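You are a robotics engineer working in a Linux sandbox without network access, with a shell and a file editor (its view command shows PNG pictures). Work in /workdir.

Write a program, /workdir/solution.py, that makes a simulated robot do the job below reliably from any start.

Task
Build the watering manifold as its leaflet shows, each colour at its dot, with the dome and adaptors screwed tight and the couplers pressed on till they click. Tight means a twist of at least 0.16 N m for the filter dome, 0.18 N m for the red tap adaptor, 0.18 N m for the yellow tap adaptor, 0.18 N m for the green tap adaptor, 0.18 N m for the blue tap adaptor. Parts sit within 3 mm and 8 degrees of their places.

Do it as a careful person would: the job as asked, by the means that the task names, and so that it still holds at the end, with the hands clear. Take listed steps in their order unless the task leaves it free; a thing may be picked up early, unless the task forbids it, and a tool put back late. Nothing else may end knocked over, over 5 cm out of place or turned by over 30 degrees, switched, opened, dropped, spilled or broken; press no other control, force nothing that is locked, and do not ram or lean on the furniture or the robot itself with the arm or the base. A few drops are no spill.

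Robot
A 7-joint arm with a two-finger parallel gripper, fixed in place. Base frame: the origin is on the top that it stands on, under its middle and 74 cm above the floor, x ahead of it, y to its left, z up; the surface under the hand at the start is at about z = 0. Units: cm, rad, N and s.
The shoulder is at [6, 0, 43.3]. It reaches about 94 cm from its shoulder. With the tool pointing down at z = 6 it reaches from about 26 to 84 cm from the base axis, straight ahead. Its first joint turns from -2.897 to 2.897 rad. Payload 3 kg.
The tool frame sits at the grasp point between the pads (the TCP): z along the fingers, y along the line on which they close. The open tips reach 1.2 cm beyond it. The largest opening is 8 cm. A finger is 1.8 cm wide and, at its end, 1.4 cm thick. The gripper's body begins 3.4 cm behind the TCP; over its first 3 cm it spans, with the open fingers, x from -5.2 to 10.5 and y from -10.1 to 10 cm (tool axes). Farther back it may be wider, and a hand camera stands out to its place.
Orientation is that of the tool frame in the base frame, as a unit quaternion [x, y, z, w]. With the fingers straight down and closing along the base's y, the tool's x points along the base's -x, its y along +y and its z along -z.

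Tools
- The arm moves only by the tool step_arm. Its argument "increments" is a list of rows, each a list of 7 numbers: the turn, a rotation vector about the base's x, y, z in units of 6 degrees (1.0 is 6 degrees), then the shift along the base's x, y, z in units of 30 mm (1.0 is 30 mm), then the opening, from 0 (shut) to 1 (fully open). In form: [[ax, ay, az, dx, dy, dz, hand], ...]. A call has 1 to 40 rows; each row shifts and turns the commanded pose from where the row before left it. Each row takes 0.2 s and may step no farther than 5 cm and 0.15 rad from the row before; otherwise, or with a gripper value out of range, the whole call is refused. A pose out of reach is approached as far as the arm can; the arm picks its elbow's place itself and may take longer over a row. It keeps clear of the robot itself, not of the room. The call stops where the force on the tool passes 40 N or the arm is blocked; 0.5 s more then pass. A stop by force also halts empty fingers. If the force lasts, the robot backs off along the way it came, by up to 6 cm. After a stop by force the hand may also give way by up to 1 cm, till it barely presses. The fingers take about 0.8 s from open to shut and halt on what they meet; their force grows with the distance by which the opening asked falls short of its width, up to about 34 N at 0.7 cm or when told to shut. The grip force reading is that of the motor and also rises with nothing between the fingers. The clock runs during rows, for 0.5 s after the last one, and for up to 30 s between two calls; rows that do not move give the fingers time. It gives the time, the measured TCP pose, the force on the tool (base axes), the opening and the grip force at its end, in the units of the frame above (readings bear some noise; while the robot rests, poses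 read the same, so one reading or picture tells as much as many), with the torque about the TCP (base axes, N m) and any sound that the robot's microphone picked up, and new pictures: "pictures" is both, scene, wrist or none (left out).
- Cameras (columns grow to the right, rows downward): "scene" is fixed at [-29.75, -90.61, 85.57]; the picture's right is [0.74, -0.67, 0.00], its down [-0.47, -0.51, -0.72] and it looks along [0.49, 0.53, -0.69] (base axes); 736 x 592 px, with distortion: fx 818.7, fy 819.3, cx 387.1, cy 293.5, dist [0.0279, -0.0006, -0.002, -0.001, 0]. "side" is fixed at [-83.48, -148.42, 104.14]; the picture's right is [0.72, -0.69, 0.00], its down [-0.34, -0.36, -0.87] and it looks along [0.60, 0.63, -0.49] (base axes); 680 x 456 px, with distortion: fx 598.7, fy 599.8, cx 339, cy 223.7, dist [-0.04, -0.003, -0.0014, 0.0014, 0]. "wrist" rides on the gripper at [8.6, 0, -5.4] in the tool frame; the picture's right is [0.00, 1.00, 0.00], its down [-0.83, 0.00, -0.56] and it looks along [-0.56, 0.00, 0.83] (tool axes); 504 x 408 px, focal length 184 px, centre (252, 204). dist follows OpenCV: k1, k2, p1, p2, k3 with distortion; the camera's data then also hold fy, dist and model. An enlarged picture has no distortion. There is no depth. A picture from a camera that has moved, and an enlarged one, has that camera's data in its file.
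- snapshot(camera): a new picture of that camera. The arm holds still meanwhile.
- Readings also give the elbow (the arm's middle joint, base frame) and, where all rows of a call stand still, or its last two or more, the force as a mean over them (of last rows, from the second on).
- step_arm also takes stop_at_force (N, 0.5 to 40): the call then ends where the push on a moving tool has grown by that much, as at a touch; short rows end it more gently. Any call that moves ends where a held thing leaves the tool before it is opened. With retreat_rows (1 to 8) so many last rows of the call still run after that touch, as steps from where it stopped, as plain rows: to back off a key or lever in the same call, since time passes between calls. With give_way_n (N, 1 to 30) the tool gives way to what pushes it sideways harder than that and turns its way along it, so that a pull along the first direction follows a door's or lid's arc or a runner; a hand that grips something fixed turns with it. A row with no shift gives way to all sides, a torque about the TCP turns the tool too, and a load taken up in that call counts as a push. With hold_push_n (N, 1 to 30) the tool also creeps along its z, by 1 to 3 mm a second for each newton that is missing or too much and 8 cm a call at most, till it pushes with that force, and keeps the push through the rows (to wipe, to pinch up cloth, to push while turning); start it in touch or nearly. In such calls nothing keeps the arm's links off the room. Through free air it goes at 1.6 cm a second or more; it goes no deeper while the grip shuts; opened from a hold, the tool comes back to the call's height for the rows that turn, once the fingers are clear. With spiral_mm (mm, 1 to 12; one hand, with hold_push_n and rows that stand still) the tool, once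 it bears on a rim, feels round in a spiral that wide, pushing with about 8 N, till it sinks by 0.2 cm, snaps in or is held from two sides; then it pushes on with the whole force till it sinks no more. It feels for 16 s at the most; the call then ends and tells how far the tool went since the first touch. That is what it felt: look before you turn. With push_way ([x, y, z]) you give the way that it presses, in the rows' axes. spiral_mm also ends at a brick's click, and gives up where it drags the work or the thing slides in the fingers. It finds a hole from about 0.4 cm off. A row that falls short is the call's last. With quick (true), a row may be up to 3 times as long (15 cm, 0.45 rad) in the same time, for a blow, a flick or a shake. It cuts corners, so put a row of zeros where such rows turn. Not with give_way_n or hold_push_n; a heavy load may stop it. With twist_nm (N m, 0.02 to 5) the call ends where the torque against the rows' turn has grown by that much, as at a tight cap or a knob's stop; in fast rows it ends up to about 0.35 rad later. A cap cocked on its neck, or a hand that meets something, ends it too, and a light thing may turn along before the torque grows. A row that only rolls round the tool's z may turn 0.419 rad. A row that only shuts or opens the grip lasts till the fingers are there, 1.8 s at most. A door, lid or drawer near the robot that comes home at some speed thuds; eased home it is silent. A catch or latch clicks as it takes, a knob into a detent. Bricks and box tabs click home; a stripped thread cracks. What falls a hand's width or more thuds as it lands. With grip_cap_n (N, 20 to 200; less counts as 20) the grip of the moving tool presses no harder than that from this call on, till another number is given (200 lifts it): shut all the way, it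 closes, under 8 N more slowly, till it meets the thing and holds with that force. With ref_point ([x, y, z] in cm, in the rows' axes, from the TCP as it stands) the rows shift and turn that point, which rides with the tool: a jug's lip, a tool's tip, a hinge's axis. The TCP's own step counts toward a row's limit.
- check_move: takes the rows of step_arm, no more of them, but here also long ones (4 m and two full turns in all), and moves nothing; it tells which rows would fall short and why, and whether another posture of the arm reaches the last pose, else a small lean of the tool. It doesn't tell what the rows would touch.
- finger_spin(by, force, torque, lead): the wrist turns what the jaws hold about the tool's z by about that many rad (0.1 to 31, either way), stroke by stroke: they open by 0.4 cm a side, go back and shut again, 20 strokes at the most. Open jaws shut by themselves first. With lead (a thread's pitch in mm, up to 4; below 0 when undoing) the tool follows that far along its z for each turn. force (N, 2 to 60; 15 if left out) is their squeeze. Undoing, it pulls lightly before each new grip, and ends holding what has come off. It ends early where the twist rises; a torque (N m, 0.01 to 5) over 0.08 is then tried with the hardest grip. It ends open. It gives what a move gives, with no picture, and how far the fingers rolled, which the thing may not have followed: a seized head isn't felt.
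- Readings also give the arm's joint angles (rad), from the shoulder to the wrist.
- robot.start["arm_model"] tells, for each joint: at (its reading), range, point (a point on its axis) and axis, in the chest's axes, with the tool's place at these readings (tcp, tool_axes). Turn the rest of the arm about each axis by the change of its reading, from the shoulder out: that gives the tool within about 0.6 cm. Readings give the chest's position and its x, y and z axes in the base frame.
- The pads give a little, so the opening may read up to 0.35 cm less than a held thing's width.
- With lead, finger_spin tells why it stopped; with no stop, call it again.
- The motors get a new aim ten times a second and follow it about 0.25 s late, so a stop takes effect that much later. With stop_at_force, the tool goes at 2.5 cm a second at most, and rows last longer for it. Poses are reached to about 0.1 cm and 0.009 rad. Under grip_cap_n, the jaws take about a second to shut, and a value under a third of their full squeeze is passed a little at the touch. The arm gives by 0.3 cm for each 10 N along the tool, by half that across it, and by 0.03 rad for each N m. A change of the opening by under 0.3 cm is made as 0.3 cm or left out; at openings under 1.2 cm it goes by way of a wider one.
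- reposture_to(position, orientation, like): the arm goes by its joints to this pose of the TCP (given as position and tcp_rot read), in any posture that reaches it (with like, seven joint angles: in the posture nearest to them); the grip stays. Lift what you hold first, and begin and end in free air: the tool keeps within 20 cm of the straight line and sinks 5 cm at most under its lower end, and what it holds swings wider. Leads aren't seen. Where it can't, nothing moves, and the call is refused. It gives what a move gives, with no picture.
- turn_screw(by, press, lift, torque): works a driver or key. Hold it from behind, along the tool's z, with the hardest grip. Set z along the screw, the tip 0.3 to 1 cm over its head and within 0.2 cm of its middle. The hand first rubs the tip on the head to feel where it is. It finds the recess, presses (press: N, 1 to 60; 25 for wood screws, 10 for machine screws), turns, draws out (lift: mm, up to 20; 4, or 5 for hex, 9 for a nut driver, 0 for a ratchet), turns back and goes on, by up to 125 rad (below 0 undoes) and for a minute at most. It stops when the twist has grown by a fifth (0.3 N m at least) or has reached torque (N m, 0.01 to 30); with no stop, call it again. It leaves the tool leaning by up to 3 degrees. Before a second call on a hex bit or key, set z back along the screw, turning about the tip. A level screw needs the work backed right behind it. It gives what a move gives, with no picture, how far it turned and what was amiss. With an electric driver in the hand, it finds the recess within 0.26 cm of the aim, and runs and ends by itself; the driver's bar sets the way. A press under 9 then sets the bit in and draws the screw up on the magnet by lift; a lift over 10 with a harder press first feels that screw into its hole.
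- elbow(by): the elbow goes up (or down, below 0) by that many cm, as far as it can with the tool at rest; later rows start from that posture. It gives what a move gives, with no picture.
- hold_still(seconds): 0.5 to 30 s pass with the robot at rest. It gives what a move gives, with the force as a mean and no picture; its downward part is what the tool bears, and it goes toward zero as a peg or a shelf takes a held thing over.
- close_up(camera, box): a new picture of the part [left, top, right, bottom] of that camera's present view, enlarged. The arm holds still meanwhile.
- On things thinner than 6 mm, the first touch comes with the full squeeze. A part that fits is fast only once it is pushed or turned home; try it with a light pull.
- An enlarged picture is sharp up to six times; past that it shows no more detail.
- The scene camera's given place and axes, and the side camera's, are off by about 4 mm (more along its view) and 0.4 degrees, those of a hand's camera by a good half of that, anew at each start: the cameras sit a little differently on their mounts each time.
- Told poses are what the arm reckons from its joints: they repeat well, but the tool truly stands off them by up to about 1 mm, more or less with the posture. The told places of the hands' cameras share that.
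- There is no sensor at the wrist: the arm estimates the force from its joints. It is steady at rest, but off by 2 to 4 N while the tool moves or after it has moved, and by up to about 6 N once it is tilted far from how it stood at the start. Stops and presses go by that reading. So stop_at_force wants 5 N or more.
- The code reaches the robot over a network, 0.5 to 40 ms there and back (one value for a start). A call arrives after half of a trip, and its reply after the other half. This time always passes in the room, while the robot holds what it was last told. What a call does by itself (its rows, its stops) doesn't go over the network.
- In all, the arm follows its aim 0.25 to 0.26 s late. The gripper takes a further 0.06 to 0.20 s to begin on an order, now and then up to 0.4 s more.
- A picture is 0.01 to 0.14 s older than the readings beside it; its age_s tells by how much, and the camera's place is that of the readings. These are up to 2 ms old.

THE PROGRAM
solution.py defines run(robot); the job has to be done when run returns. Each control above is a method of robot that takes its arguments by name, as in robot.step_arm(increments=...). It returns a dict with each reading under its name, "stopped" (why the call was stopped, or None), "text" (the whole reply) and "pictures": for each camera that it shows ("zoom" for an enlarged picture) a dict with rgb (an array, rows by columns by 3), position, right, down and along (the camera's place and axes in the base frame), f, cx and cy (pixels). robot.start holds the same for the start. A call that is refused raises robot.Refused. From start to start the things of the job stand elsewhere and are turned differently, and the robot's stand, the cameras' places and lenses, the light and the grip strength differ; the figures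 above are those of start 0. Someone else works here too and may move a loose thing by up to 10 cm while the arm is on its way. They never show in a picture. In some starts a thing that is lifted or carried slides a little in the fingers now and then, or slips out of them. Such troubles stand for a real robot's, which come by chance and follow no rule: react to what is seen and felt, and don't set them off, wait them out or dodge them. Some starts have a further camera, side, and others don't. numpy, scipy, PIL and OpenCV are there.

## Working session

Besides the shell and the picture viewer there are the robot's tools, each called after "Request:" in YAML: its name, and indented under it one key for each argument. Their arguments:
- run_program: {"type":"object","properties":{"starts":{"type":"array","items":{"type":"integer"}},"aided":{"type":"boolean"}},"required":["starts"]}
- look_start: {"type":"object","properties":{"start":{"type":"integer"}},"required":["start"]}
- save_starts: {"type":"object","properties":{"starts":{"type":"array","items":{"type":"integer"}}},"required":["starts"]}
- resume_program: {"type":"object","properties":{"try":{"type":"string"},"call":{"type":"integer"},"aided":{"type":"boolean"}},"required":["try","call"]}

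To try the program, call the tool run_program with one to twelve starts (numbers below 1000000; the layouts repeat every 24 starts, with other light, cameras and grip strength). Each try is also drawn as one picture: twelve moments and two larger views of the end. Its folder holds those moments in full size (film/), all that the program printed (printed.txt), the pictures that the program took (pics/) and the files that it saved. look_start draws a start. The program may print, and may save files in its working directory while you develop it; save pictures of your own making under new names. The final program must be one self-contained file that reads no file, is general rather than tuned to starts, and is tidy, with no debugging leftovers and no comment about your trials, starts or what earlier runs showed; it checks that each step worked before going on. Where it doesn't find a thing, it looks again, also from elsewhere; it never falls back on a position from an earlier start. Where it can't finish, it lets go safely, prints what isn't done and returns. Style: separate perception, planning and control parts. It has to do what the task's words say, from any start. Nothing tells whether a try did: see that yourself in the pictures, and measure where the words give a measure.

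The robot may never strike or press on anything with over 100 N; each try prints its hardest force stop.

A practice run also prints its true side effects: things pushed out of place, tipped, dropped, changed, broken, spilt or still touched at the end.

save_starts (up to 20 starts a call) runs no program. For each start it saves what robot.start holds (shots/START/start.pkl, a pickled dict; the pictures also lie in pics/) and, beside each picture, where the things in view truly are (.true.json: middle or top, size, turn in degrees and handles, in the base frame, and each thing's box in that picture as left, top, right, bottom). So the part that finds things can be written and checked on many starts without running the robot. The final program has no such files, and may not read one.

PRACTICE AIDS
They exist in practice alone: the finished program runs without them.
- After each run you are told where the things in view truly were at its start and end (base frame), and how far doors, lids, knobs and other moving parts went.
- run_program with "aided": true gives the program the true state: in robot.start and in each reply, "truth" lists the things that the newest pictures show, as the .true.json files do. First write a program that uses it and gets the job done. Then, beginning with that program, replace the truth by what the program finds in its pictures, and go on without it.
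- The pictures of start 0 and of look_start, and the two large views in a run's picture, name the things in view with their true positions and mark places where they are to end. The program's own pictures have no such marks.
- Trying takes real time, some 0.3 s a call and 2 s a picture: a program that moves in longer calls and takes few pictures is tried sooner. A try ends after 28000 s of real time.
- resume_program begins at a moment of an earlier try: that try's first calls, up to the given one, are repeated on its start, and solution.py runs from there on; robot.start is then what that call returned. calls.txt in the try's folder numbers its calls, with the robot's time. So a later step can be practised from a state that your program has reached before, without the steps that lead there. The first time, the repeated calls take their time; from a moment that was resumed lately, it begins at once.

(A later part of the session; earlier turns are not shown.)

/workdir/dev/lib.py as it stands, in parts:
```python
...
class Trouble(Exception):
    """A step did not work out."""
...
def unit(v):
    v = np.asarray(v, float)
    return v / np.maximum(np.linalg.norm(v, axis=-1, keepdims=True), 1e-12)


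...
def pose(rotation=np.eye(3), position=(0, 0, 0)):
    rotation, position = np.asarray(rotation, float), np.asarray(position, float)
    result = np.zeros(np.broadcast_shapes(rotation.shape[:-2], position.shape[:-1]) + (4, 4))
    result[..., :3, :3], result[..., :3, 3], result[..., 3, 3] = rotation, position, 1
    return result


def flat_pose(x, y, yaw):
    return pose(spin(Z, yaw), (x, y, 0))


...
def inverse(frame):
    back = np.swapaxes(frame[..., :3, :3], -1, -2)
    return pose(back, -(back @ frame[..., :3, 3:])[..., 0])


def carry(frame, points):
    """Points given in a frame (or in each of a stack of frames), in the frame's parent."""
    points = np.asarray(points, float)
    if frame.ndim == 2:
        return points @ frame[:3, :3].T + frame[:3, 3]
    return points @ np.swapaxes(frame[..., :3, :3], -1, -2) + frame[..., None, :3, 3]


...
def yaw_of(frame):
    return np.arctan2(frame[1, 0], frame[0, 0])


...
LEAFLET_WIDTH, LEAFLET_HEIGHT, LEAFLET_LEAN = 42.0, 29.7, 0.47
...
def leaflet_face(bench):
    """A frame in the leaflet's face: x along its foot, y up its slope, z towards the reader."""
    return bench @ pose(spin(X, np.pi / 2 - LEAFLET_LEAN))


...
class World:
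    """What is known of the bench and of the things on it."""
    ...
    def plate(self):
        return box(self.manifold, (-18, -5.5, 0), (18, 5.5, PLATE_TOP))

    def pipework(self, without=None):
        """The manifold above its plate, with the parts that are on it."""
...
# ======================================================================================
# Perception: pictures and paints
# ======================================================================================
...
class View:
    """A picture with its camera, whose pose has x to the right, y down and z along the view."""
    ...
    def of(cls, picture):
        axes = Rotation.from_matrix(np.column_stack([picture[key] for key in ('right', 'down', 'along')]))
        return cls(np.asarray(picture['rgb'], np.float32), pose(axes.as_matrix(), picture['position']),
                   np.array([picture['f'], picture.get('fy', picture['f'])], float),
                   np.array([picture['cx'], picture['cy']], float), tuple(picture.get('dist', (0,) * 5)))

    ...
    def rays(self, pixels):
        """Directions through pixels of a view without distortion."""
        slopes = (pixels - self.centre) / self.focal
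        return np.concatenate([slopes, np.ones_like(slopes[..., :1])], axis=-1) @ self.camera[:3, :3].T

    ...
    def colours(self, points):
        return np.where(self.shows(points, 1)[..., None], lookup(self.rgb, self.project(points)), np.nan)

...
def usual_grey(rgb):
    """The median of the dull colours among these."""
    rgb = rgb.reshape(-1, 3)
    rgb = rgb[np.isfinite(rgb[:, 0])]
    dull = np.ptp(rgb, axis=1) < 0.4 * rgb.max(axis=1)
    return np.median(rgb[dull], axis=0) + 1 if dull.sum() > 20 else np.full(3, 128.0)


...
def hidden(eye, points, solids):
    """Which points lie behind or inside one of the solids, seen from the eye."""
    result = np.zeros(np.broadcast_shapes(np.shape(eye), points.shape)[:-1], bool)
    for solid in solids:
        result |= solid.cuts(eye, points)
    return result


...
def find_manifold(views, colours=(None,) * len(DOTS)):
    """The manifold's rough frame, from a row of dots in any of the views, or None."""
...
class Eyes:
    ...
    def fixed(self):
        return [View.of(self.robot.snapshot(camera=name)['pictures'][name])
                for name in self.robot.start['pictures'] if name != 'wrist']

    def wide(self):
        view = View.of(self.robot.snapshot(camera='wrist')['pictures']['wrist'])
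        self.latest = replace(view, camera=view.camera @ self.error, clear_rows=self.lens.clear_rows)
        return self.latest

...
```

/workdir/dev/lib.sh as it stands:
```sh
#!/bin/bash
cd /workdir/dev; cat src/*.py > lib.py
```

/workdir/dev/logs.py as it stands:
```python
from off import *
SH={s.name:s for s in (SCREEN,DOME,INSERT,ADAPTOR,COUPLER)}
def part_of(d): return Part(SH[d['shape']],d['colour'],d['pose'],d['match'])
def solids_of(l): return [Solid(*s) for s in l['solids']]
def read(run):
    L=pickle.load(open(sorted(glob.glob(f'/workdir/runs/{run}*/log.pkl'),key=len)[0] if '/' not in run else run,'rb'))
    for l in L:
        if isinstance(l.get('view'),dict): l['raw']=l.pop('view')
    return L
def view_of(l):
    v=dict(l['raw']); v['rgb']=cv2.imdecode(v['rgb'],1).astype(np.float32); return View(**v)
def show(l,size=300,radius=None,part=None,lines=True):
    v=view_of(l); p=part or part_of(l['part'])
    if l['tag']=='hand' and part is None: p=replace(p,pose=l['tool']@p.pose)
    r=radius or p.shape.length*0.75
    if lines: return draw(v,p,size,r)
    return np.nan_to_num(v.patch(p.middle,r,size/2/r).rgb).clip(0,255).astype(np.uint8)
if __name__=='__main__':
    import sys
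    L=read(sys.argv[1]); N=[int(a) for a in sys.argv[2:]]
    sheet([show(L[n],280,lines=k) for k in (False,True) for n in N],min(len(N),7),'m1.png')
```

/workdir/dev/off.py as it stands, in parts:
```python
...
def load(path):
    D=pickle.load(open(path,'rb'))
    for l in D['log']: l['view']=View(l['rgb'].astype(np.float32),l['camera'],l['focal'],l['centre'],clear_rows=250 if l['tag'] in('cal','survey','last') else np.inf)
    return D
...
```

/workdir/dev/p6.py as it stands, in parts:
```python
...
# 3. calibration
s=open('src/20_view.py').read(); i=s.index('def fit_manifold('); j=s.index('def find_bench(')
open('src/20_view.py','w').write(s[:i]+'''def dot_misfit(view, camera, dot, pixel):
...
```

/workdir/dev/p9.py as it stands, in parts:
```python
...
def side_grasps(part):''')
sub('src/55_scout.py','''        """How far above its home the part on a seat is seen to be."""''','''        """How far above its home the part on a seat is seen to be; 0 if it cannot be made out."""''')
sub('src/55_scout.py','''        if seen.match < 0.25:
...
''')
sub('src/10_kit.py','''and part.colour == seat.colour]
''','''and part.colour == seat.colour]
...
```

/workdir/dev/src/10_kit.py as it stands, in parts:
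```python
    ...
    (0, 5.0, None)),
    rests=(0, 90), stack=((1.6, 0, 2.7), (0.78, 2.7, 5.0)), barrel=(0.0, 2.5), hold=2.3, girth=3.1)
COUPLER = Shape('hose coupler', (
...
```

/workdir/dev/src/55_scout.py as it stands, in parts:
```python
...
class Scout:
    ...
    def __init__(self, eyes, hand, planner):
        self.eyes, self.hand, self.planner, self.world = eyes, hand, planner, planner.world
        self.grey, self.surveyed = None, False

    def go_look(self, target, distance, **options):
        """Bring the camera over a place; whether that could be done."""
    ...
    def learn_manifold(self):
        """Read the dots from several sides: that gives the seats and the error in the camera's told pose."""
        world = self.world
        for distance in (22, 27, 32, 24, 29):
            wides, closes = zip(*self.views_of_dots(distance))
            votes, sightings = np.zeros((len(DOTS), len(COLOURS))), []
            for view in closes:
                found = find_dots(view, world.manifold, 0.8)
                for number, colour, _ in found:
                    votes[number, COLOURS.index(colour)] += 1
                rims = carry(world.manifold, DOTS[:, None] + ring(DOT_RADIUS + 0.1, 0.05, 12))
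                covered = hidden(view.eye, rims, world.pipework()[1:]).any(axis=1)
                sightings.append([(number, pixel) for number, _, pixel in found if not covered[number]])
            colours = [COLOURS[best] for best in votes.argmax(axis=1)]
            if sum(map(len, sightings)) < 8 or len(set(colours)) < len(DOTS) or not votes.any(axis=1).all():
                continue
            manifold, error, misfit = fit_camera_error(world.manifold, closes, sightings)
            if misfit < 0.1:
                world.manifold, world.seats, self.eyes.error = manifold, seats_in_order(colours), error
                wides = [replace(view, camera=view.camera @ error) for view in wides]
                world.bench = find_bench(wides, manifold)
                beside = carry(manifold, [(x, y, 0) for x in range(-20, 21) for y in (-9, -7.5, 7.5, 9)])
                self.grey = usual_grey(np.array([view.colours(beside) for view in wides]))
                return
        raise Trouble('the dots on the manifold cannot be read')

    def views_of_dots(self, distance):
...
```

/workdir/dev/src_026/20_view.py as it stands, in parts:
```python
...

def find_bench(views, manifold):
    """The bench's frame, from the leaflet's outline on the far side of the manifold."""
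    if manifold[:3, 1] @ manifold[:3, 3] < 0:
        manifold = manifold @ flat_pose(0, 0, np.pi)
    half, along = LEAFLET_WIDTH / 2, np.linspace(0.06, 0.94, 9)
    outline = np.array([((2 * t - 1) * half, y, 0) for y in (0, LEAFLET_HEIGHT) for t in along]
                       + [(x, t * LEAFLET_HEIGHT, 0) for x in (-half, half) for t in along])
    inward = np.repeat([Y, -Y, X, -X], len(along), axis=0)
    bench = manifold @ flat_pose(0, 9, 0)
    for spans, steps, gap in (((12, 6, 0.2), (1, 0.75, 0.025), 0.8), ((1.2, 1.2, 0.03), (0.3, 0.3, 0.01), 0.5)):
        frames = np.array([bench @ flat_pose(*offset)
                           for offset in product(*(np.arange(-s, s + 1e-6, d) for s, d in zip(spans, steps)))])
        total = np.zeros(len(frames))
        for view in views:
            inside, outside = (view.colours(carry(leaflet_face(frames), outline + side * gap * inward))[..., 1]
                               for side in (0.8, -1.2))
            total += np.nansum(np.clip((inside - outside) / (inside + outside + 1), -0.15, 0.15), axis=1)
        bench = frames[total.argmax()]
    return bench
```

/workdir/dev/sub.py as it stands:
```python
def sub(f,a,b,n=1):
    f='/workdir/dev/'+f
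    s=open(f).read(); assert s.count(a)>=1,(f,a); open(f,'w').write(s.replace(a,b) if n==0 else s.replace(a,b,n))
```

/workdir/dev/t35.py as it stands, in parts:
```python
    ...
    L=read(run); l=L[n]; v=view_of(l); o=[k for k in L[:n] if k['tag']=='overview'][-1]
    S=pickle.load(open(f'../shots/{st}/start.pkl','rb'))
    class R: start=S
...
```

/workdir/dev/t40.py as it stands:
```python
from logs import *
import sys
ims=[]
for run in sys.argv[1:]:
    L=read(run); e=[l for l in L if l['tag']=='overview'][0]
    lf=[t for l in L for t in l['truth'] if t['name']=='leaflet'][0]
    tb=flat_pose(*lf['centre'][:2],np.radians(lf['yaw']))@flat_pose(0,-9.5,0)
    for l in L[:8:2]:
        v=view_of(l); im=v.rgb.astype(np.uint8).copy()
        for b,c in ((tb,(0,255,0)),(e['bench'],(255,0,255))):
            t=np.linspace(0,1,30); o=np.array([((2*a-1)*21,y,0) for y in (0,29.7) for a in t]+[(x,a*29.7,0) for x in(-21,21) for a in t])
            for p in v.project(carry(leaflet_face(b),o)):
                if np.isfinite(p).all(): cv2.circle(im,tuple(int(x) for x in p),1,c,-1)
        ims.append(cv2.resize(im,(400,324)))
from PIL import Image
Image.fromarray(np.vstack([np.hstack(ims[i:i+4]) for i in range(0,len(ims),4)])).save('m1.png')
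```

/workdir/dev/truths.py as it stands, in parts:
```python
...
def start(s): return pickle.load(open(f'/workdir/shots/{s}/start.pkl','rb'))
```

```bash
cd /workdir/dev; ./lib.sh; cat off.py | head -40; ls /workdir/runs | tail -60 | tr '\n' ' '; cat > t41.py <<'EOF'
from logs import *
import sys,os
D=[]
for f in sorted(glob.glob('/workdir/runs/02[2-7]_start*/log.pkl')):
    try: L=read(f)
    except Exception as e: print(f,e); continue
    ov=[l for l in L if l['tag']=='overview']
    lf=[t for l in L for t in l['truth'] if t['name']=='leaflet']
    cal=[l for l in L if l['tag']=='cal']
    if not ov or not lf or not cal: continue
    lf=lf[0]
    tb=flat_pose(*lf['centre'][:2],np.radians(lf['yaw']))@flat_pose(0,-9.5,0)
    D.append(dict(run=f.split('/')[-2],true=tb,manifold=ov[0]['manifold'],old=ov[0]['bench'],views=[l['raw'] for l in cal[-8::2]],ov=[l['raw'] for l in ov[:5]]))
    m=ov[0]['manifold']
    if m[:3,1]@m[:3,3]<0: m=m@flat_pose(0,0,np.pi)
    r=inverse(m)@tb; e=inverse(tb)@ov[0]['bench']; b=inverse(tb)
    print(D[-1]['run'],'bench in manifold',r[:2,3],'%.1f'%np.degrees(yaw_of(r)),' err',e[:2,3],'%.1f'%np.degrees(yaw_of(e)),' base in bench',b[:2,3],'%.0f'%np.degrees(yaw_of(b)))
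pickle.dump(D,open('bench_data.pkl','wb'))
EOF
OMP_NUM_THREADS=1 python t41.py
```

```text
from lib import *
import pickle,glob,time
from PIL import Image
np.set_printoptions(precision=2,suppress=True,linewidth=200)
def load(path):
    D=pickle.load(open(path,'rb'))
    for l in D['log']: l['view']=View(l['rgb'].astype(np.float32),l['camera'],l['focal'],l['centre'],clear_rows=250 if l['tag'] in('cal','survey','last') else np.inf)
    return D
def calibrate(D,tag='calzoom'):
    V=[l['view'] for l in D['log'] if l['tag']==tag]
    M=find_manifold(V[:1]); S=[(v,n,p) for v in V for n,c,p in find_dots(v,M,0.8)]
    M,E,err=fit_manifold(M,S,True); return M,E,err,len(S)
def draw(view,part,size=300,radius=4.5):
    p=view.patch(part.middle,radius,size/2/radius); im=np.ascontiguousarray(np.nan_to_num(p.rgb).clip(0,255).astype(np.uint8))
    pts,_,w=Sketch(part.shape,part.pose,p.eye).edges()
    for u in p.project(carry(part.pose,pts)):
        cv2.circle(im,tuple(np.round((u-.5)*16).astype(int)),12,(255,0,255),-1,cv2.LINE_AA,4)
    cv2.putText(im,'%s %d %.2f'%(part.shape.name[-7:],round(np.degrees(part.tilt)),part.match),(3,14),0,.5,(0,0,0),3);cv2.putText(im,'%s %d %.2f'%(part.shape.name[-7:],round(np.degrees(part.tilt)),part.match),(3,14),0,.5,(255,255,255))
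    return im
def sheet(ims,cols,out):
    h=max(i.shape[0] for i in ims); w=max(i.shape[1] for i in ims); m=np.zeros((h*((len(ims)+cols-1)//cols),w*cols,3),np.uint8)
    for k,i in enumerate(ims): m[k//cols*h:k//cols*h+i.shape[0],k%cols*w:k%cols*w+i.shape[1]]=i
    Image.fromarray(m).save(out)
def kinds(name):
    c=name.split()[0]
    if c in COLOURS: return (ADAPTOR,COUPLER),c
    return (SCREEN,DOME,INSERT),None
005_start0 006_start0 007_start0 008_start0 009_start0 010_start0 011_start0 012_start0 013_start0 014_start0 015_start0 016_start0 017_start0 019_start0 019_start13 020_start0 021_start1 021_start2 021_start3 021_start4 021_start5 021_start6 023_start1 023_start2 023_start3 023_start33 023_start37 023_start5 023_start6 023_start8 024_start3 024_start37 025_start10 025_start11 025_start2 025_start3 025_start37 025_start4 025_start6 025_start7 026_start12 026_start13 026_start2 026_start24 026_start25 026_start27 026_start30 026_start31 026_start49 026_start9 027_start72 027_start73 027_start75 027_start76 027_start77 027_start78 027_start79 027_start80 027_start82 027_start83 023_start1 bench in manifold [-1.16  7.78] -0.4  err [-0.13  0.17] 0.2  base in bench [-34.8 -48.4] 0
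023_start2 bench in manifold [-1.5   8.03] 2.0  err [0.11 0.23] 0.6  base in bench [-34.8 -48.4] 90
023_start33 bench in manifold [5.71 9.41] -2.7  err [-5.86 -3.39] 2.4  base in bench [-34.8 -48.4] 90
023_start37 bench in manifold [-0.98  7.94] 1.0  err [0.28 0.01] -0.5  base in bench [-34.8 -48.4] 0
023_start5 bench in manifold [2.29 8.29] -1.5  err [-0.29 -0.05] 0.4  base in bench [ 35.89 -47.18] 91
023_start6 bench in manifold [-0.64  8.2 ] -0.7  err [-0.06  0.04] -0.2  base in bench [ 15.2  -48.41] 135
023_start8 bench in manifold [1.34 8.27] 0.9  err [-0.34 -0.01] -0.0  base in bench [-34.8 -48.4] 0
024_start37 bench in manifold [-0.97  7.93] 0.8  err [-0.33  0.03] -0.2  base in bench [-34.8 -48.4] 0
025_start10 bench in manifold [2.27 8.09] 2.9  err [-2.07 -1.98] -2.0  base in bench [ 35.21 -48.34] 135
025_start11 bench in manifold [-0.06  9.41] 0.1  err [0.46 0.03] 1.1  base in bench [ 15.2 -48.4] 90
025_start2 bench in manifold [-1.5   8.02] 2.0  err [-0.19 -0.05] 0.0  base in bench [-34.8 -48.4] 90
025_start3 bench in manifold [-3.37  7.18] 0.4  err [0.37 0.02] 0.5  base in bench [  6.2 -47.4] 90
025_start37 bench in manifold [-0.97  7.94] 0.8  err [0.27 0.01] -0.2  base in bench [-34.8 -48.4] 0
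025_start4 bench in manifold [3.92 9.79] 5.7  err [-4.67 -3.34] -5.7  base in bench [ 21.85 -48.41] 135
025_start6 bench in manifold [-0.66  8.21] -0.6  err [-0.34  0.04] -0.6  base in bench [ 15.2  -48.41] 135
025_start7 bench in manifold [-0.23  8.32] 0.7  err [ 0.23 -0.07] 0.2  base in bench [-35.4  -47.29] 89
026_start12 bench in manifold [-2.3   9.19] -1.4  err [0.01 0.12] -0.3  base in bench [ 38.4 -47.5] -180
026_start13 bench in manifold [-1.03  7.9 ] 0.7  err [0.03 0.05] -0.1  base in bench [-34.8 -48.4] 0
026_start2 bench in manifold [-1.51  8.02] 2.0  err [-0.18 -0.05] 0.0  base in bench [-34.8 -48.4] 90
026_start24 bench in manifold [3.12 8.64] -3.9  err [-0.43  0.05] -0.7  base in bench [-34.8 -48.4] 90
026_start25 bench in manifold [-1.08  7.87] -0.6  err [0.09 0.08] 0.8  base in bench [-34.8 -48.4] 0
026_start27 bench in manifold [-3.32  7.3 ] 0.3  err [-0.27 -0.12] -0.0  base in bench [  6.2 -47.4] 90
026_start30 bench in manifold [-0.59  8.33] -0.6  err [-0.01 -0.08] 0.6  base in bench [ 15.2  -48.41] 135
026_start31 bench in manifold [-0.23  8.25] 0.6  err [-0.17  0.  ] 0.0  base in bench [-35.4  -47.29] 89
026_start49 bench in manifold [-1.18  7.88] -0.6  err [0.18 0.23] 0.6  base in bench [-34.8 -48.4] 0
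026_start9 bench in manifold [5.72 9.28] -2.9  err [-0.55  0.05] -0.3  base in bench [-34.8 -48.4] 90
027_start72 bench in manifold [3.08 8.63] -4.0  err [-0.1   0.06] 0.6  base in bench [-34.8 -48.4] 90
027_start73 bench in manifold [-1.01  7.9 ] -0.9  err [-0.29  0.04] 0.6  base in bench [-34.8 -48.4] 0
027_start75 bench in manifold [-3.17  7.17] 0.3  err [-0.42  0.02] -0.0  base in bench [  6.2 -47.4] 90
027_start76 bench in manifold [3.96 9.67] 5.8  err [-8.09 -2.87] -5.8  base in bench [ 21.85 -48.41] 135
027_start77 bench in manifold [2.45 8.21] -1.2  err [-0.45  0.03] -0.2  base in bench [ 35.89 -47.18] 91
027_start78 bench in manifold [-0.68  8.33] -0.6  err [-0.59 -2.34] 1.5  base in bench [ 15.2  -48.41] 135
027_start79 bench in manifold [-0.2   8.48] 0.3  err [-0.2  -0.23] 0.2  base in bench [-35.4  -47.29] 89
027_start80 bench in manifold [1.23 8.43] 1.3  err [-0.23 -0.18] -0.5  base in bench [-34.8 -48.4] 0
027_start82 bench in manifold [2.43 8.22] 2.6  err [-0.13  0.05] -0.3  base in bench [ 35.21 -48.34] 135
027_start83 bench in manifold [-0.09  9.28] 0.0  err [-0.21  0.02] -0.6  base in bench [ 15.2 -48.4] 90
```

```bash
cd /workdir/dev; cat > t42.py <<'EOF'
from logs import *
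import sys
D=pickle.load(open('bench_data.pkl','rb'))
def blank(view,solids):
    far=view.eye+200*unit(view.rays(view.pixels))
    return replace(view,rgb=np.where(hidden(view.eye,far,solids)[...,None],np.nan,view.rgb).astype(np.float32))
def fb(views,manifold,stages,n=9,clip=0.15,top=False):
    if manifold[:3, 1] @ manifold[:3, 3] < 0:
        manifold = manifold @ flat_pose(0, 0, np.pi)
    half, along = LEAFLET_WIDTH / 2, np.linspace(0.06, 0.94, n)
    outline = np.array([((2 * t - 1) * half, y, 0) for y in (0, LEAFLET_HEIGHT) for t in along]
                       + [(x, t * LEAFLET_HEIGHT, 0) for x in (-half, half) for t in along])
    inward = np.repeat([Y, -Y, X, -X], len(along), axis=0)
    bench = manifold @ flat_pose(0, 9, 0)
    for spans, steps, gap in stages:
        frames = np.array([bench @ flat_pose(*offset) for offset in product(*(np.arange(-s, s + 1e-6, d) for s, d in zip(spans, steps)))])
        total = np.zeros(len(frames))
        for view in views:
            inside, outside = (view.colours(carry(leaflet_face(frames), outline + side * gap * inward))[..., 1] for side in (0.8, -1.2))
            total += np.nansum(np.clip((inside - outside) / (inside + outside + 1), -clip, clip), axis=1)
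        bench = frames[total.argmax()]
        if gap>0.6:
            far=np.linalg.norm(frames[:,:2,3]-bench[:2,3],axis=1)>3
            m=(total.max(),total[far].max())
    return bench,m
S=(((12, 6, 0.2), (1, 0.75, 0.025), 0.8), ((1.2, 1.2, 0.03), (0.3, 0.3, 0.01), 0.5))
for d in D:
    V=[view_of(dict(raw=r)) for r in d['views']]
    w=World(d['manifold'],pose()); sol=[replace(s,margin=0.5) for s in [w.plate()]+w.pipework()]
    B=[blank(v,sol) for v in V]
    out=[]
    for vs,clip in((B,0.15),(B,0.07)):
        b,m=fb(vs,d['manifold'],S,clip=clip); e=inverse(d['true'])@b
        out+=['%5.1f %5.1f %5.1f (%.2f %.2f) |'%(*e[:2,3],np.degrees(yaw_of(e)),*m)]
    print(d['run'].ljust(12),*out)
EOF
time OMP_NUM_THREADS=1 python t42.py
```

```text
023_start1     0.2   0.3   0.7 (3.02 2.39) |   0.8   0.9  -1.0 (1.61 1.38) |
023_start2    -0.2   0.7  -1.7 (3.07 2.72) |  -0.2   0.7   0.0 (1.59 1.38) |
023_start33   -0.9   0.4  -0.7 (4.05 3.59) |  -0.9   0.4  -0.7 (1.89 1.68) |
023_start37    7.0   0.2  -0.2 (4.49 4.40) |   7.0   0.2  -0.2 (2.14 2.09) |
023_start5     1.0   0.4   0.1 (3.76 3.45) |   0.7   0.4   0.1 (1.80 1.61) |
023_start6    -0.3   0.0   0.1 (4.01 3.60) |  -0.3   0.0   0.1 (1.89 1.69) |
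023_start8    -0.1   0.5  -0.6 (3.32 3.01) |  -0.1   0.5  -0.6 (1.56 1.46) |
024_start37   -0.3   0.0  -0.2 (4.43 4.21) |  -0.3   0.0  -0.2 (2.11 2.03) |
025_start10   -0.0   0.7  -0.0 (3.42 2.94) |  -0.0   0.7  -0.0 (1.61 1.49) |
025_start11    1.7   0.3  -0.1 (3.48 3.32) |   1.7   0.3  -0.1 (1.64 1.56) |
025_start2    -0.2   0.7  -1.7 (3.01 2.60) |   0.1   0.7   0.6 (1.55 1.35) |
025_start3     0.1   0.0  -0.1 (2.91 2.51) |   0.1   0.0  -0.1 (1.48 1.36) |
025_start37    7.1   0.2   0.0 (4.33 4.29) |   8.6   0.5   0.0 (2.10 2.10) |
025_start4    -2.6   0.3   0.1 (3.55 3.38) |  -2.6   0.2   0.3 (1.72 1.61) |
025_start6    -0.3   0.0  -0.0 (4.19 3.61) |  -0.3   0.0  -0.0 (1.96 1.74) |
025_start7     0.5   0.7   0.2 (3.43 3.14) |   0.2   0.5  -0.7 (1.69 1.56) |
026_start12   -0.3   0.3  -0.6 (3.79 3.33) |  -0.0   0.3   0.0 (1.79 1.62) |
026_start13    0.0   0.0   0.4 (4.88 4.27) |   0.0   0.0   0.4 (2.41 2.11) |
026_start2    -0.2   0.7  -1.7 (3.09 2.59) |  -0.2   0.7   0.6 (1.60 1.34) |
026_start24   -1.0   0.4  -0.9 (3.57 3.39) |   0.5   0.6  -0.1 (1.77 1.67) |
026_start25   -0.5   0.2   0.8 (2.87 2.52) |   0.1   0.8  -0.3 (1.58 1.38) |
026_start27    0.9   0.3   0.9 (2.25 2.01) |   0.9   0.6  -0.9 (1.20 1.07) |
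026_start30   -0.6   0.2   0.0 (3.13 3.11) |   5.6   0.3  -0.3 (1.47 1.45) |
026_start31    0.2   0.5   0.3 (3.52 2.99) |   0.5   0.5  -0.8 (1.67 1.61) |
026_start49   -0.4   0.8   0.3 (2.23 2.03) |   0.2   0.8   1.4 (1.40 1.29) |
026_start9    -0.4   0.4   0.3 (3.86 3.60) |  -0.4   0.4   0.3 (1.82 1.68) |
027_start72    1.7   0.2   0.6 (3.16 2.90) |   0.3   0.5   2.3 (1.57 1.44) |
027_start73   -0.9   0.2   1.1 (2.87 2.56) |   0.7   0.5   1.1 (1.47 1.35) |
027_start75    0.2   0.3  -0.0 (2.99 2.60) |   0.2   0.3  -0.0 (1.40 1.24) |
027_start76   -0.3   0.1  -0.1 (2.98 2.69) |  -0.2  -0.1  -0.7 (1.49 1.33) |
027_start77   -0.3   0.5   1.5 (3.26 3.15) |  -0.3   0.5   1.5 (1.59 1.51) |
027_start78   -1.5  -0.1  -0.6 (2.70 2.55) |  -1.5  -0.1  -0.6 (1.26 1.19) |
027_start79   -0.1   0.2  -0.0 (3.37 3.19) |   0.1   0.2  -0.3 (1.67 1.60) |
027_start80    2.8   0.2   0.1 (3.27 2.73) |   2.8   0.2   0.1 (1.53 1.40) |
027_start82   -1.7   0.5   0.2 (3.16 3.00) |  -1.7   0.5  -0.1 (1.51 1.40) |
027_start83    0.1   0.2  -0.0 (5.10 4.50) |   0.1   0.2  -0.0 (2.38 2.12) |
real	1m2.038s
user	0m58.081s
sys	0m5.027s
```

```bash
cd /workdir/dev; OMP_NUM_THREADS=1 python t40.py 027_start76 025_start37 026_start30; ls /workdir/shots | wc -l; ls /workdir/shots/4 /workdir/shots/4/pics
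```

```text
34
/workdir/shots/4:
pics
start.pkl

/workdir/shots/4/pics:
000_scene.json
000_scene.png
000_scene.true.json
000_side.json
000_side.png
000_side.true.json
000_wrist.json
000_wrist.png
000_wrist.true.json
```

View /workdir/dev/m1.png

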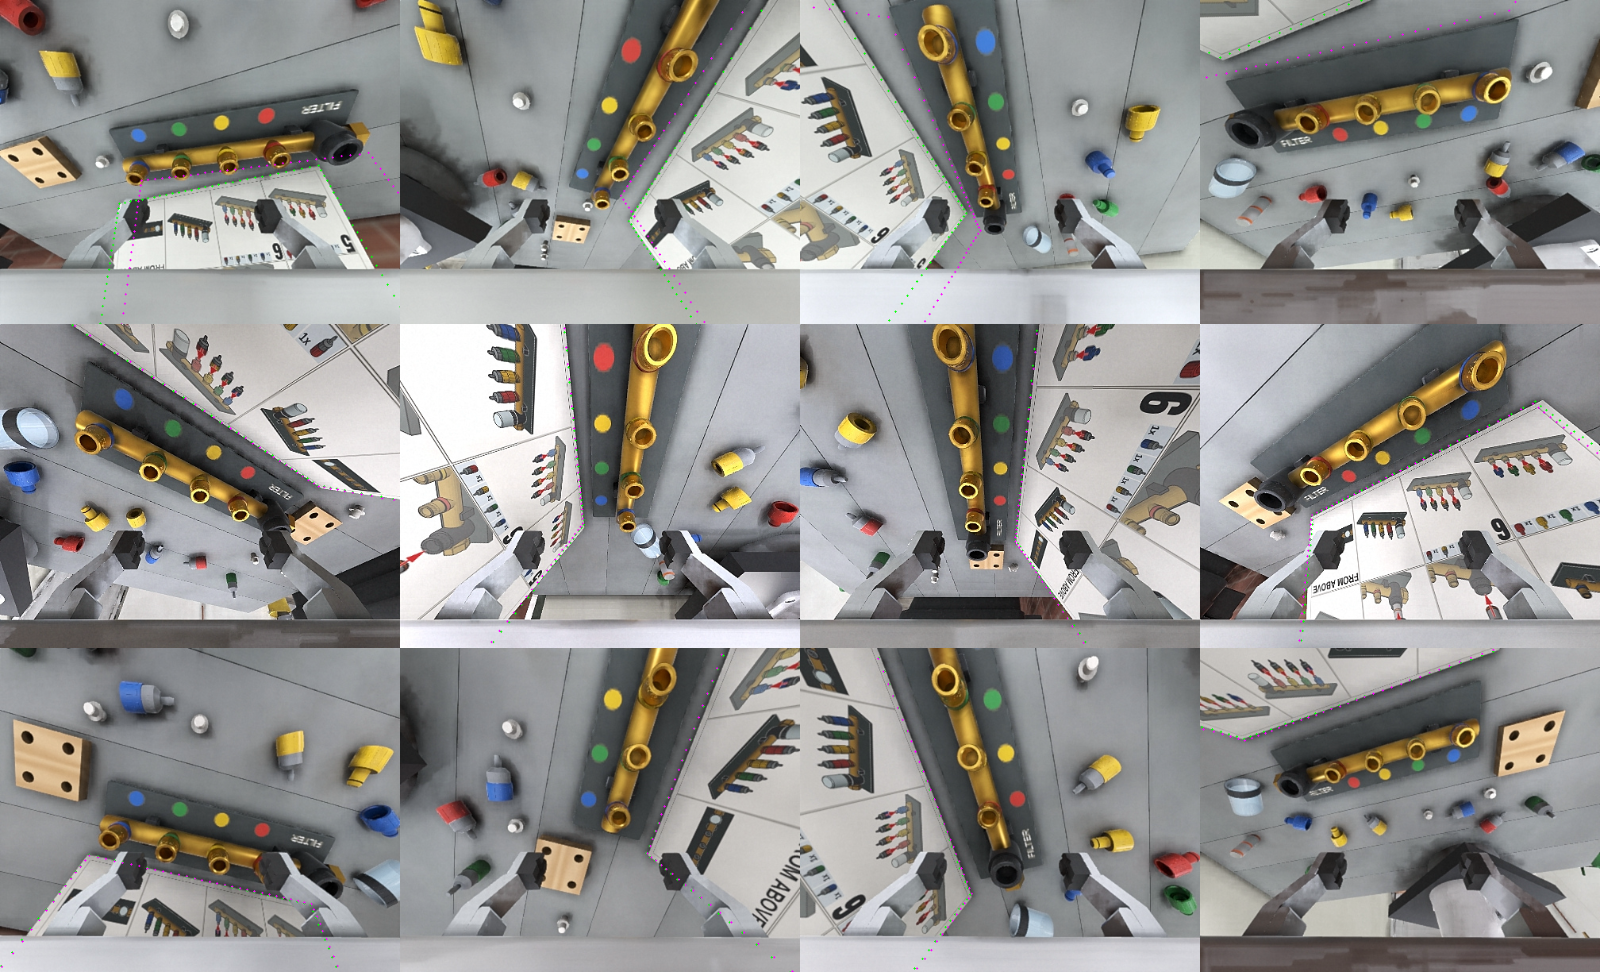

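```bash
cd /workdir/dev; ls ../shots | sort -n | tr '\n' ' '; cat > t43.py <<'EOF'
from logs import *
import sys,json,os
def fb(views,manifold,stages,n=9,clip=0.15,gate=1.15):
    if manifold[:3, 1] @ manifold[:3, 3] < 0:
        manifold = manifold @ flat_pose(0, 0, np.pi)
    half, along = LEAFLET_WIDTH / 2, np.linspace(0.04, 0.96, n)
    outline = np.array([((2 * t - 1) * half, y, 0) for y in (0, LEAFLET_HEIGHT) for t in along]
                       + [(x, t * LEAFLET_HEIGHT, 0) for x in (-half, half) for t in along])
    inward = np.repeat([Y, -Y, X, -X], len(along), axis=0)
    bench = manifold @ flat_pose(0, 9, 0)
    front=carry(manifold,[(x,y,0) for x in range(-24,25,2) for y in (-12,-10,-8)])
    greys=[usual_grey(v.colours(front))[1] for v in views]
    for spans, steps, gap in stages:
        frames = np.array([bench @ flat_pose(*offset) for offset in product(*(np.arange(-s, s + 1e-6, d) for s, d in zip(spans, steps)))])
        total = np.zeros(len(frames))
        for view,g in zip(views,greys):
            inside, outside = (view.colours(carry(leaflet_face(frames), outline + side * gap * inward))[..., 1] for side in (0.8, -1.2))
            inside,outside=np.maximum(inside,gate*g),np.maximum(outside,gate*g)
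            total += np.nansum(np.clip((inside - outside) / (inside + outside + 1), -clip, clip), axis=1)
        bench = frames[total.argmax()]
        if gap>0.6:
            far=np.linalg.norm(frames[:,:2,3]-bench[:2,3],axis=1)>3
            m=(total.max(),total[far].max())
    return bench,m
S=(((12, 6, 0.2), (1, 0.75, 0.025), 0.8), ((1.2, 1.2, 0.03), (0.3, 0.3, 0.01), 0.5))
if __name__=='__main__':
  for k in sorted(map(int,os.listdir('../shots'))):
    if k%24>13: continue
    st=pickle.load(open(f'../shots/{k}/start.pkl','rb'))
    V=[View.of(p) for p in st['pictures'].values()]
    T=[t for f in glob.glob(f'../shots/{k}/pics/*.true.json') for t in (lambda j: j if isinstance(j,list) else j.get('things',j))(json.load(open(f))) if t['name']=='leaflet']
    if not T: print(k,'no truth'); continue
    lf=T[0]; tb=flat_pose(*lf['centre'][:2],np.radians(lf['yaw']))@flat_pose(0,-9.5,0)
    M=find_manifold(V)
    if M is None: print(k,'no manifold'); continue
    out=[]
    for gate in (0,1.0,1.15):
        b,m=fb(V,M,S,gate=gate); e=inverse(tb)@b
        out+=['%5.1f %5.1f %5.1f (%.2f %.2f) |'%(*e[:2,3],np.degrees(yaw_of(e)),*m)]
    print(str(k).ljust(4),len(V),*out)
EOF
time OMP_NUM_THREADS=1 python t43.py
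```

```text
0 1 2 3 4 5 6 7 8 9 10 11 12 13 24 25 26 27 28 29 30 31 32 33 34 35 36 37 48 49 50 51 52 53 0    3  -0.5   0.7  -1.5 (12.96 6.71) |  -0.5   1.3  -1.5 (11.23 5.13) |  -0.5   1.3  -1.5 (7.59 4.11) |
1    3  -0.4   0.9  -0.8 (9.08 5.56) |  -0.8   1.7   0.4 (7.79 4.37) |  -0.8   1.7   0.4 (6.42 3.64) |
2 no truth
3    3  -0.6   0.7  -0.4 (8.06 5.90) |  -0.4   0.7  -0.1 (5.80 4.08) |  -0.4   0.7  -0.7 (3.67 2.68) |
4 no truth
5 no truth
6 no truth
7    3  -0.5   1.4   0.5 (13.12 6.79) |  -0.5   1.4  -0.1 (10.70 6.16) |  -0.8   1.4  -0.1 (6.87 4.75) |
8    3   0.1   0.1   0.0 (10.42 6.18) |   0.1   1.0   0.0 (8.32 4.28) |   0.1   1.0   0.0 (5.28 2.74) |
9    3  -0.0   1.0  -0.2 (12.80 8.20) |  -0.0   1.0  -0.2 (10.63 7.48) |  -0.0   1.3  -0.2 (6.68 4.84) |
10 no truth
11   3  -0.1  -0.1   1.3 (8.16 5.16) |  -0.1  -0.4   0.1 (7.79 3.95) |  -0.4   1.1  -0.4 (5.02 3.14) |
12   3   1.0   1.3  -0.7 (8.60 6.26) |  -1.5   1.3  -0.7 (6.38 5.15) |   1.1   1.3  -0.7 (4.54 4.48) |
13   3   0.1   1.6   0.6 (11.90 5.97) |   0.1   1.5   0.0 (8.96 4.46) |   0.1   1.5   0.0 (5.89 2.95) |
24 no truth
25   3  -0.0   0.5  -0.1 (9.22 5.53) |  -0.0   0.5  -0.1 (7.58 4.71) |  -0.4   2.4  -4.4 (5.10 3.55) |
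26   3   0.3   0.3   0.4 (11.23 6.36) |   0.2   1.1  -0.1 (9.35 5.22) |   0.2   1.1  -0.1 (6.81 4.04) |
27   3  -0.1  -0.1  -0.5 (10.21 6.14) |  -1.0   1.4   1.3 (7.47 5.30) |  -2.6   2.6  -0.2 (4.72 3.30) |
28   3   0.2   0.2  -0.2 (8.62 5.57) |   0.3   0.4   0.3 (6.97 4.18) |   0.0   0.7  -0.2 (4.93 2.87) |
29 no truth
30   3   0.2   0.5   0.4 (11.17 7.72) |   0.2   0.5   0.4 (8.67 5.50) |  -0.8   1.8  -0.2 (6.63 4.37) |
31   3   0.1   0.7  -0.4 (10.22 6.36) |  -0.3   1.2  -1.8 (8.31 5.33) |  -0.5   1.5  -2.4 (6.23 3.88) |
32   3   0.9  -0.2  -0.2 (10.37 6.20) |   0.3   1.0  -1.4 (8.32 4.08) |   0.3   1.1  -0.8 (6.01 2.94) |
33 no truth
34 no truth
35 no truth
36   3   0.1   0.2  -0.7 (8.92 5.79) |  -0.2   0.5   0.4 (8.34 5.15) |  -0.2   1.0   0.1 (5.52 3.13) |
37 no truth
48   3   1.1   1.3  -0.6 (10.55 6.80) |   1.0   1.4  -0.6 (8.86 5.51) |   0.7   1.7  -0.6 (5.93 3.78) |
49 no truth
50   3   0.6   1.1   0.2 (9.65 6.62) |   0.6   1.1   0.2 (8.44 5.02) |   0.6   0.8   0.2 (6.31 3.84) |
51   3  -0.1   0.1  -0.1 (8.48 3.98) |  -0.1   0.2  -0.1 (5.93 3.11) |  -0.1   0.2  -0.1 (4.34 2.70) |
52   3   0.2   0.0  -0.1 (8.27 4.58) |   0.2   1.1   0.4 (7.29 3.95) |   0.2   1.1   0.4 (5.71 3.10) |
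53 no truth
real	0m37.759s
user	0m36.365s
sys	0m2.156s
```

```bash
cd /workdir/dev; cat > t44.py <<'EOF'
from t43 import *
D=pickle.load(open('bench_data.pkl','rb'))
for d in D:
    V=[view_of(dict(raw=r)) for r in d['views']]; O=[view_of(dict(raw=r)) for r in d['ov']]
    out=[]
    for vs,gate in((V,1.0),(V+O,0),(V+O,1.0)):
        b,m=fb(vs,d['manifold'],S,gate=gate); e=inverse(d['true'])@b
        out+=['%5.1f %5.1f %5.1f (%.2f %.2f) |'%(*e[:2,3],np.degrees(yaw_of(e)),*m)]
    print(d['run'].ljust(12),*out)
EOF
time OMP_NUM_THREADS=1 python t44.py
```

```text
023_start1    -0.1   0.4  -1.0 (2.95 2.42) |   0.2   0.2   0.4 (9.71 6.26) |   0.2   0.2   0.4 (6.70 3.89) |
023_start2    -0.5   0.1   0.0 (3.08 2.49) |   0.2   0.2   0.9 (8.96 6.26) |  -0.1   0.2   0.3 (5.85 3.79) |
023_start33   -0.9   0.4  -0.7 (3.26 2.82) |  -0.4   0.3   0.1 (7.77 6.38) |  -0.2   0.2  -0.2 (5.57 3.92) |
023_start37    0.6   0.0   0.1 (1.82 1.62) |  -0.0   0.0   0.1 (10.35 7.21) |  -0.0   0.0   0.1 (6.23 3.20) |
023_start5     0.8   0.2  -1.1 (3.06 2.96) |   0.0  -0.1  -0.8 (7.82 5.12) |   0.0  -0.1  -0.2 (4.86 3.41) |
023_start6     0.2   0.2   1.0 (2.00 1.67) |  -0.1   0.0  -0.2 (11.29 8.41) |   0.0  -0.1  -0.2 (6.42 4.42) |
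023_start8     0.6   0.3  -0.0 (2.69 2.36) |  -0.3   0.3   1.1 (10.24 6.61) |  -0.3   0.3   0.5 (7.17 3.81) |
024_start37    0.7   0.0   0.4 (1.80 1.65) |  -0.0   0.0  -0.2 (9.49 6.73) |  -0.0   0.0  -0.2 (5.47 3.30) |
025_start10    9.0   0.3  -1.4 (2.50 2.40) |   0.1   0.1  -0.6 (8.26 5.64) |   0.4   0.4  -0.0 (4.95 2.99) |
025_start11    2.4   0.9  -0.1 (2.79 2.72) |   0.4   0.3  -0.1 (8.57 6.86) |   0.4   0.0  -0.7 (6.61 5.07) |
025_start2    -0.5   0.1   0.0 (3.12 2.54) |  -0.1   0.2   0.9 (8.84 6.36) |  -0.1   0.2   0.9 (6.08 3.95) |
025_start3     0.1  -0.3  -0.1 (1.91 1.43) |  -0.2   0.0  -0.1 (7.61 5.19) |   0.1   0.0   0.5 (3.96 2.36) |
025_start37    1.3  -0.0   0.3 (1.74 1.55) |  -0.0   0.0  -0.2 (9.83 6.80) |  -0.0   0.0   0.3 (5.73 3.28) |
025_start4    -2.6   0.2   0.1 (2.21 2.03) |  -1.3  -3.4  -5.1 (5.85 5.03) |   0.1   0.3  -0.2 (2.44 2.16) |
025_start6     0.5   0.2   0.8 (2.08 1.88) |  -0.0   0.0  -0.6 (10.92 8.31) |  -0.0   0.0  -0.3 (6.43 4.44) |
025_start7     0.5   0.5  -0.1 (3.16 2.69) |   0.2   0.5  -0.1 (8.35 5.95) |   0.2   0.7  -0.4 (5.72 3.63) |
026_start12   -2.7   0.3  -0.6 (2.68 2.59) |   0.0   0.1  -0.6 (6.69 5.38) |  -0.0   0.3  -0.6 (3.91 3.05) |
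026_start13    0.0   0.0  -0.1 (2.20 1.83) |   0.0   0.0   0.4 (10.37 6.66) |   0.0   0.0  -0.1 (6.58 3.49) |
026_start2    -0.2   0.3   0.9 (3.07 2.46) |   0.2  -0.1  -0.3 (8.09 5.81) |  -0.2   0.3   0.9 (5.49 3.45) |
026_start24   -1.3   0.7  -0.4 (3.50 3.49) |  -0.1   0.4  -0.1 (9.42 7.10) |   0.1   0.2  -0.4 (6.58 4.79) |
026_start25   -0.2  -0.1   0.3 (2.86 2.48) |  -0.2  -0.1   0.3 (9.82 6.46) |  -0.2   0.1   0.3 (6.96 4.26) |
026_start27    0.3   0.0  -0.0 (1.32 1.08) |   0.3   0.2  -0.0 (8.17 5.70) |   0.0   0.0  -0.3 (4.51 2.96) |
026_start30   -1.8   0.6  -1.1 (1.53 1.48) |   0.2   0.2   0.0 (9.42 7.39) |  -0.0  -0.1  -0.3 (4.85 3.69) |
026_start31    0.8   0.6   0.0 (3.05 2.82) |  -0.1   0.3   0.6 (8.90 6.19) |   0.2   0.5   0.9 (5.83 3.82) |
026_start49   -0.1   0.2   1.1 (2.59 2.20) |  -0.1  -0.1   0.6 (10.69 6.89) |  -0.1  -0.1  -0.0 (6.41 3.56) |
026_start9    -0.9   0.5   0.0 (2.83 2.40) |  -0.0   0.2   0.3 (8.91 6.99) |  -0.1   0.3  -0.3 (5.29 3.92) |
027_start72    0.3   0.1   0.3 (3.28 2.94) |   0.2  -0.2   0.0 (7.66 5.81) |   0.2  -0.1   0.3 (5.18 4.06) |
027_start73   -0.2  -0.1   0.6 (2.97 2.62) |  -0.3   0.1   0.6 (9.11 6.24) |  -0.3   0.1   0.6 (6.76 3.90) |
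027_start75    1.1   0.9  -0.0 (1.47 1.31) |  -0.1   0.0   0.3 (7.29 5.03) |  -0.1   0.3  -0.6 (4.11 2.42) |
027_start76    0.0  -0.0  -0.4 (1.99 1.95) |   0.0   0.1   1.1 (7.61 7.19) |  -0.2  -0.1  -0.1 (4.37 2.83) |
027_start77   -0.3   0.2  -0.2 (3.29 2.76) |   0.1   0.0  -0.2 (8.01 5.46) |   0.1   0.2  -0.2 (5.22 3.42) |
027_start78    7.7  -0.1  -0.3 (1.39 1.36) |   0.4  -0.1  -0.3 (8.63 6.85) |   0.1  -0.1  -0.3 (4.32 3.45) |
027_start79    0.4   0.3  -0.0 (2.96 2.64) |  -0.1   0.1   0.8 (7.14 5.63) |   0.2   0.2  -0.0 (4.77 3.54) |
027_start80   -0.1   0.2   0.1 (2.28 1.97) |   0.1   0.1  -0.5 (10.34 6.44) |   0.1   0.1  -0.5 (6.38 3.32) |
027_start82   -0.2   0.2  -0.9 (3.06 2.97) |   0.3   0.3  -0.3 (6.45 4.95) |   0.3   0.3  -0.3 (4.63 3.57) |
027_start83    0.7   0.5  -0.0 (3.35 3.08) |   0.4   0.2  -0.0 (10.62 8.22) |   0.1   0.5   0.3 (7.09 5.27) |
real	1m22.265s
user	1m17.872s
sys	0m7.187s
```

```bash
cd /workdir/dev; cp -r src src_027; cat > e1.py <<'EOF'
from sub import sub
s=open('src/20_view.py').read()
i=s.index('def find_bench')
s=s[:i]+'''def grey_beside(views, manifold):
    """The bench's grey, as views show it along the manifold."""
    beside = carry(manifold, [(x, y, 0) for x in range(-20, 21) for y in (-9, -7.5, 7.5, 9)])
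    return usual_grey(np.array([view.colours(beside) for view in views]))


def find_bench(views, manifold):
    """The bench's frame, from the outline of the leaflet, which is lighter than it and stands behind the manifold."""
    if manifold[:3, 1] @ manifold[:3, 3] < 0:
        manifold = manifold @ flat_pose(0, 0, np.pi)
    half, along = LEAFLET_WIDTH / 2, np.linspace(0.04, 0.96, 9)
    outline = np.array([((2 * t - 1) * half, y, 0) for y in (0, LEAFLET_HEIGHT) for t in along]
                       + [(x, t * LEAFLET_HEIGHT, 0) for x in (-half, half) for t in along])
    inward = np.repeat([Y, -Y, X, -X], len(along), axis=0)
    front = carry(manifold, [(x, y, 0) for x in range(-24, 25, 2) for y in (-12, -10, -8)])
    bench = manifold @ flat_pose(0, 8.5, 0)
    for spans, steps, gap in (((12, 4.5, 0.2), (1, 0.75, 0.025), 0.8), ((1.2, 1.2, 0.03), (0.3, 0.3, 0.01), 0.5)):
        offsets = np.array(list(product(*(np.arange(-s, s + 1e-6, d) for s, d in zip(spans, steps)))))
        frames = np.array([bench @ flat_pose(*offset) for offset in offsets])
        total = -np.sum((offsets / (12, 5, 0.25)) ** 2, axis=1)
        for view in views:
            inside, outside = (np.maximum(view.colours(carry(leaflet_face(frames), outline + side * gap * inward)),
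                                          usual_grey(view.colours(front)))[..., 1] for side in (0.8, -1.2))
            total += np.nansum(np.clip((inside - outside) / (inside + outside), -0.15, 0.15), axis=1)
        bench = frames[total.argmax()]
    return bench


'''
s=s.replace('''def grey_beside(views, manifold):
    """The bench's grey, as views show it along the manifold."""
    beside = carry(manifold, [(x, y, 0) for x in range(-20, 21) for y in (-9, -7.5, 7.5, 9)])
    return usual_grey(np.array([view.colours(beside) for view in views]))


''','')
open('src/20_view.py','w').write(s)
sub('src/55_scout.py','''                wides = [replace(view, camera=view.camera @ error) for view in wides]
                world.bench = find_bench(wides, manifold)
                beside = carry(manifold, [(x, y, 0) for x in range(-20, 21) for y in (-9, -7.5, 7.5, 9)])
                self.grey = usual_grey(np.array([view.colours(beside) for view in wides]))
                return
        raise Trouble('the dots on the manifold cannot be read')
''','''                self.wides = [replace(view, camera=view.camera @ error) for view in wides]
                beside = carry(manifold, [(x, y, 0) for x in range(-20, 21) for y in (-9, -7.5, 7.5, 9)])
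                self.grey = usual_grey(np.array([view.colours(beside) for view in self.wides]))
                return
        raise Trouble('the dots on the manifold cannot be read')

    def learn_bench(self):
        """Look at both ends of the leaflet, which tell where the bench and its walls are."""
        world = self.world
        for x in (-LEAFLET_WIDTH / 2, LEAFLET_WIDTH / 2):
            world.bench = find_bench(self.wides, world.manifold)
            if self.go_look(carry(world.bench, (x, -5, 0)), 36, side=yaw_of(world.bench) - np.pi / 2):
                self.wides.append(self.eyes.wide())
        world.bench = find_bench(self.wides + self.eyes.fixed(), world.manifold)
''')
sub('src/55_scout.py',"self.grey, self.surveyed = None, False","self.wides, self.grey, self.surveyed = [], None, False")
sub('src/10_kit.py',"rests=(0, 90), stack=((1.6, 0, 2.7)","rests=(0, 90, 110), stack=((1.6, 0, 2.7)")
EOF
python e1.py; ./lib.sh; cat ev.py
```

```text
# re-run identify on logged views and compare with the truth
from logs import *
import sys
def truth_for(l,p):
    T=[t for t in l['truth'] if any(s in t['name'] for s in l['shapes']) and (l['colour'] or '') in t['name']]
    v=l['raw']; eye=v['camera'][:3,3]; d=unit(l['target']-eye)
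    def off(t):
        r=np.array(t['centre'])-eye; return np.linalg.norm(r-(r@d)*d)
    t=min(T,key=off,default=None)
    return t if t and off(t)<4.2 else None
def one(job):
    run,n,l=job
    t0=time.time(); p=identify(view_of(l),l['target'],[(SH[s],t,l['level']) for s in l['shapes'] for t in SH[s].rests],l['colour'],solids_of(l),l.get('likely',Z)); dt=time.time()-t0
    t=truth_for(l,p); d=np.linalg.norm(l['raw']['camera'][:3,3]-l['target'])
    if t is None: return ('false',p.shape.name,p.match,f'{run} #{n} nothing there: {p.colour} {p.shape.name} t{np.degrees(p.tilt):.0f} m{p.match:.2f} d{d:.0f}',dt)
    e=np.linalg.norm(p.middle-t['centre']); ok=p.shape.name in t['name'] and abs(np.degrees(p.tilt)-t['tilt'])<12 and e<0.45
    return ('good' if ok else 'wrong',t['name'].split()[-1],p.match,f"{run} #{n} {t['name']} tilt {t['tilt']:.0f}: got {p.shape.name} t{np.degrees(p.tilt):.0f} m{p.match:.2f} err {e:.2f} d{d:.0f}",dt)
if __name__=='__main__':
    from multiprocessing import Pool
    only=sys.argv[1]; jobs=[]
    for pat in sys.argv[2:]:
        for f in sorted(glob.glob(f'/workdir/runs/{pat}*/log.pkl')):
            jobs+=[(f.split('/')[3],n,l) for n,l in enumerate(read(f)) if l['tag']=='identify' and len(l.get('stances',()))<12 and (l['part']['match']>0.2 or n%4==0) and (only=='all' or only in ' '.join(l['shapes']))]
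    with Pool(2) as P: R=P.map(one,jobs,4)
    for k in sorted({r[1] for r in R if r[0]=='good'}):
        m=np.array([r[2] for r in R if r[0]=='good' and r[1]==k]); print(k,len(m),np.percentile(m,[0,5,25,50,100]))
    for r in R:
        if r[0]=='wrong' or r[0]=='false' and r[2]>0.25 or r[0]=='good' and r[2]<0.45: print(r[0],r[3])
    print('false',sum(r[0]=='false' for r in R),'mean time %.2f'%np.mean([r[4] for r in R]))
```

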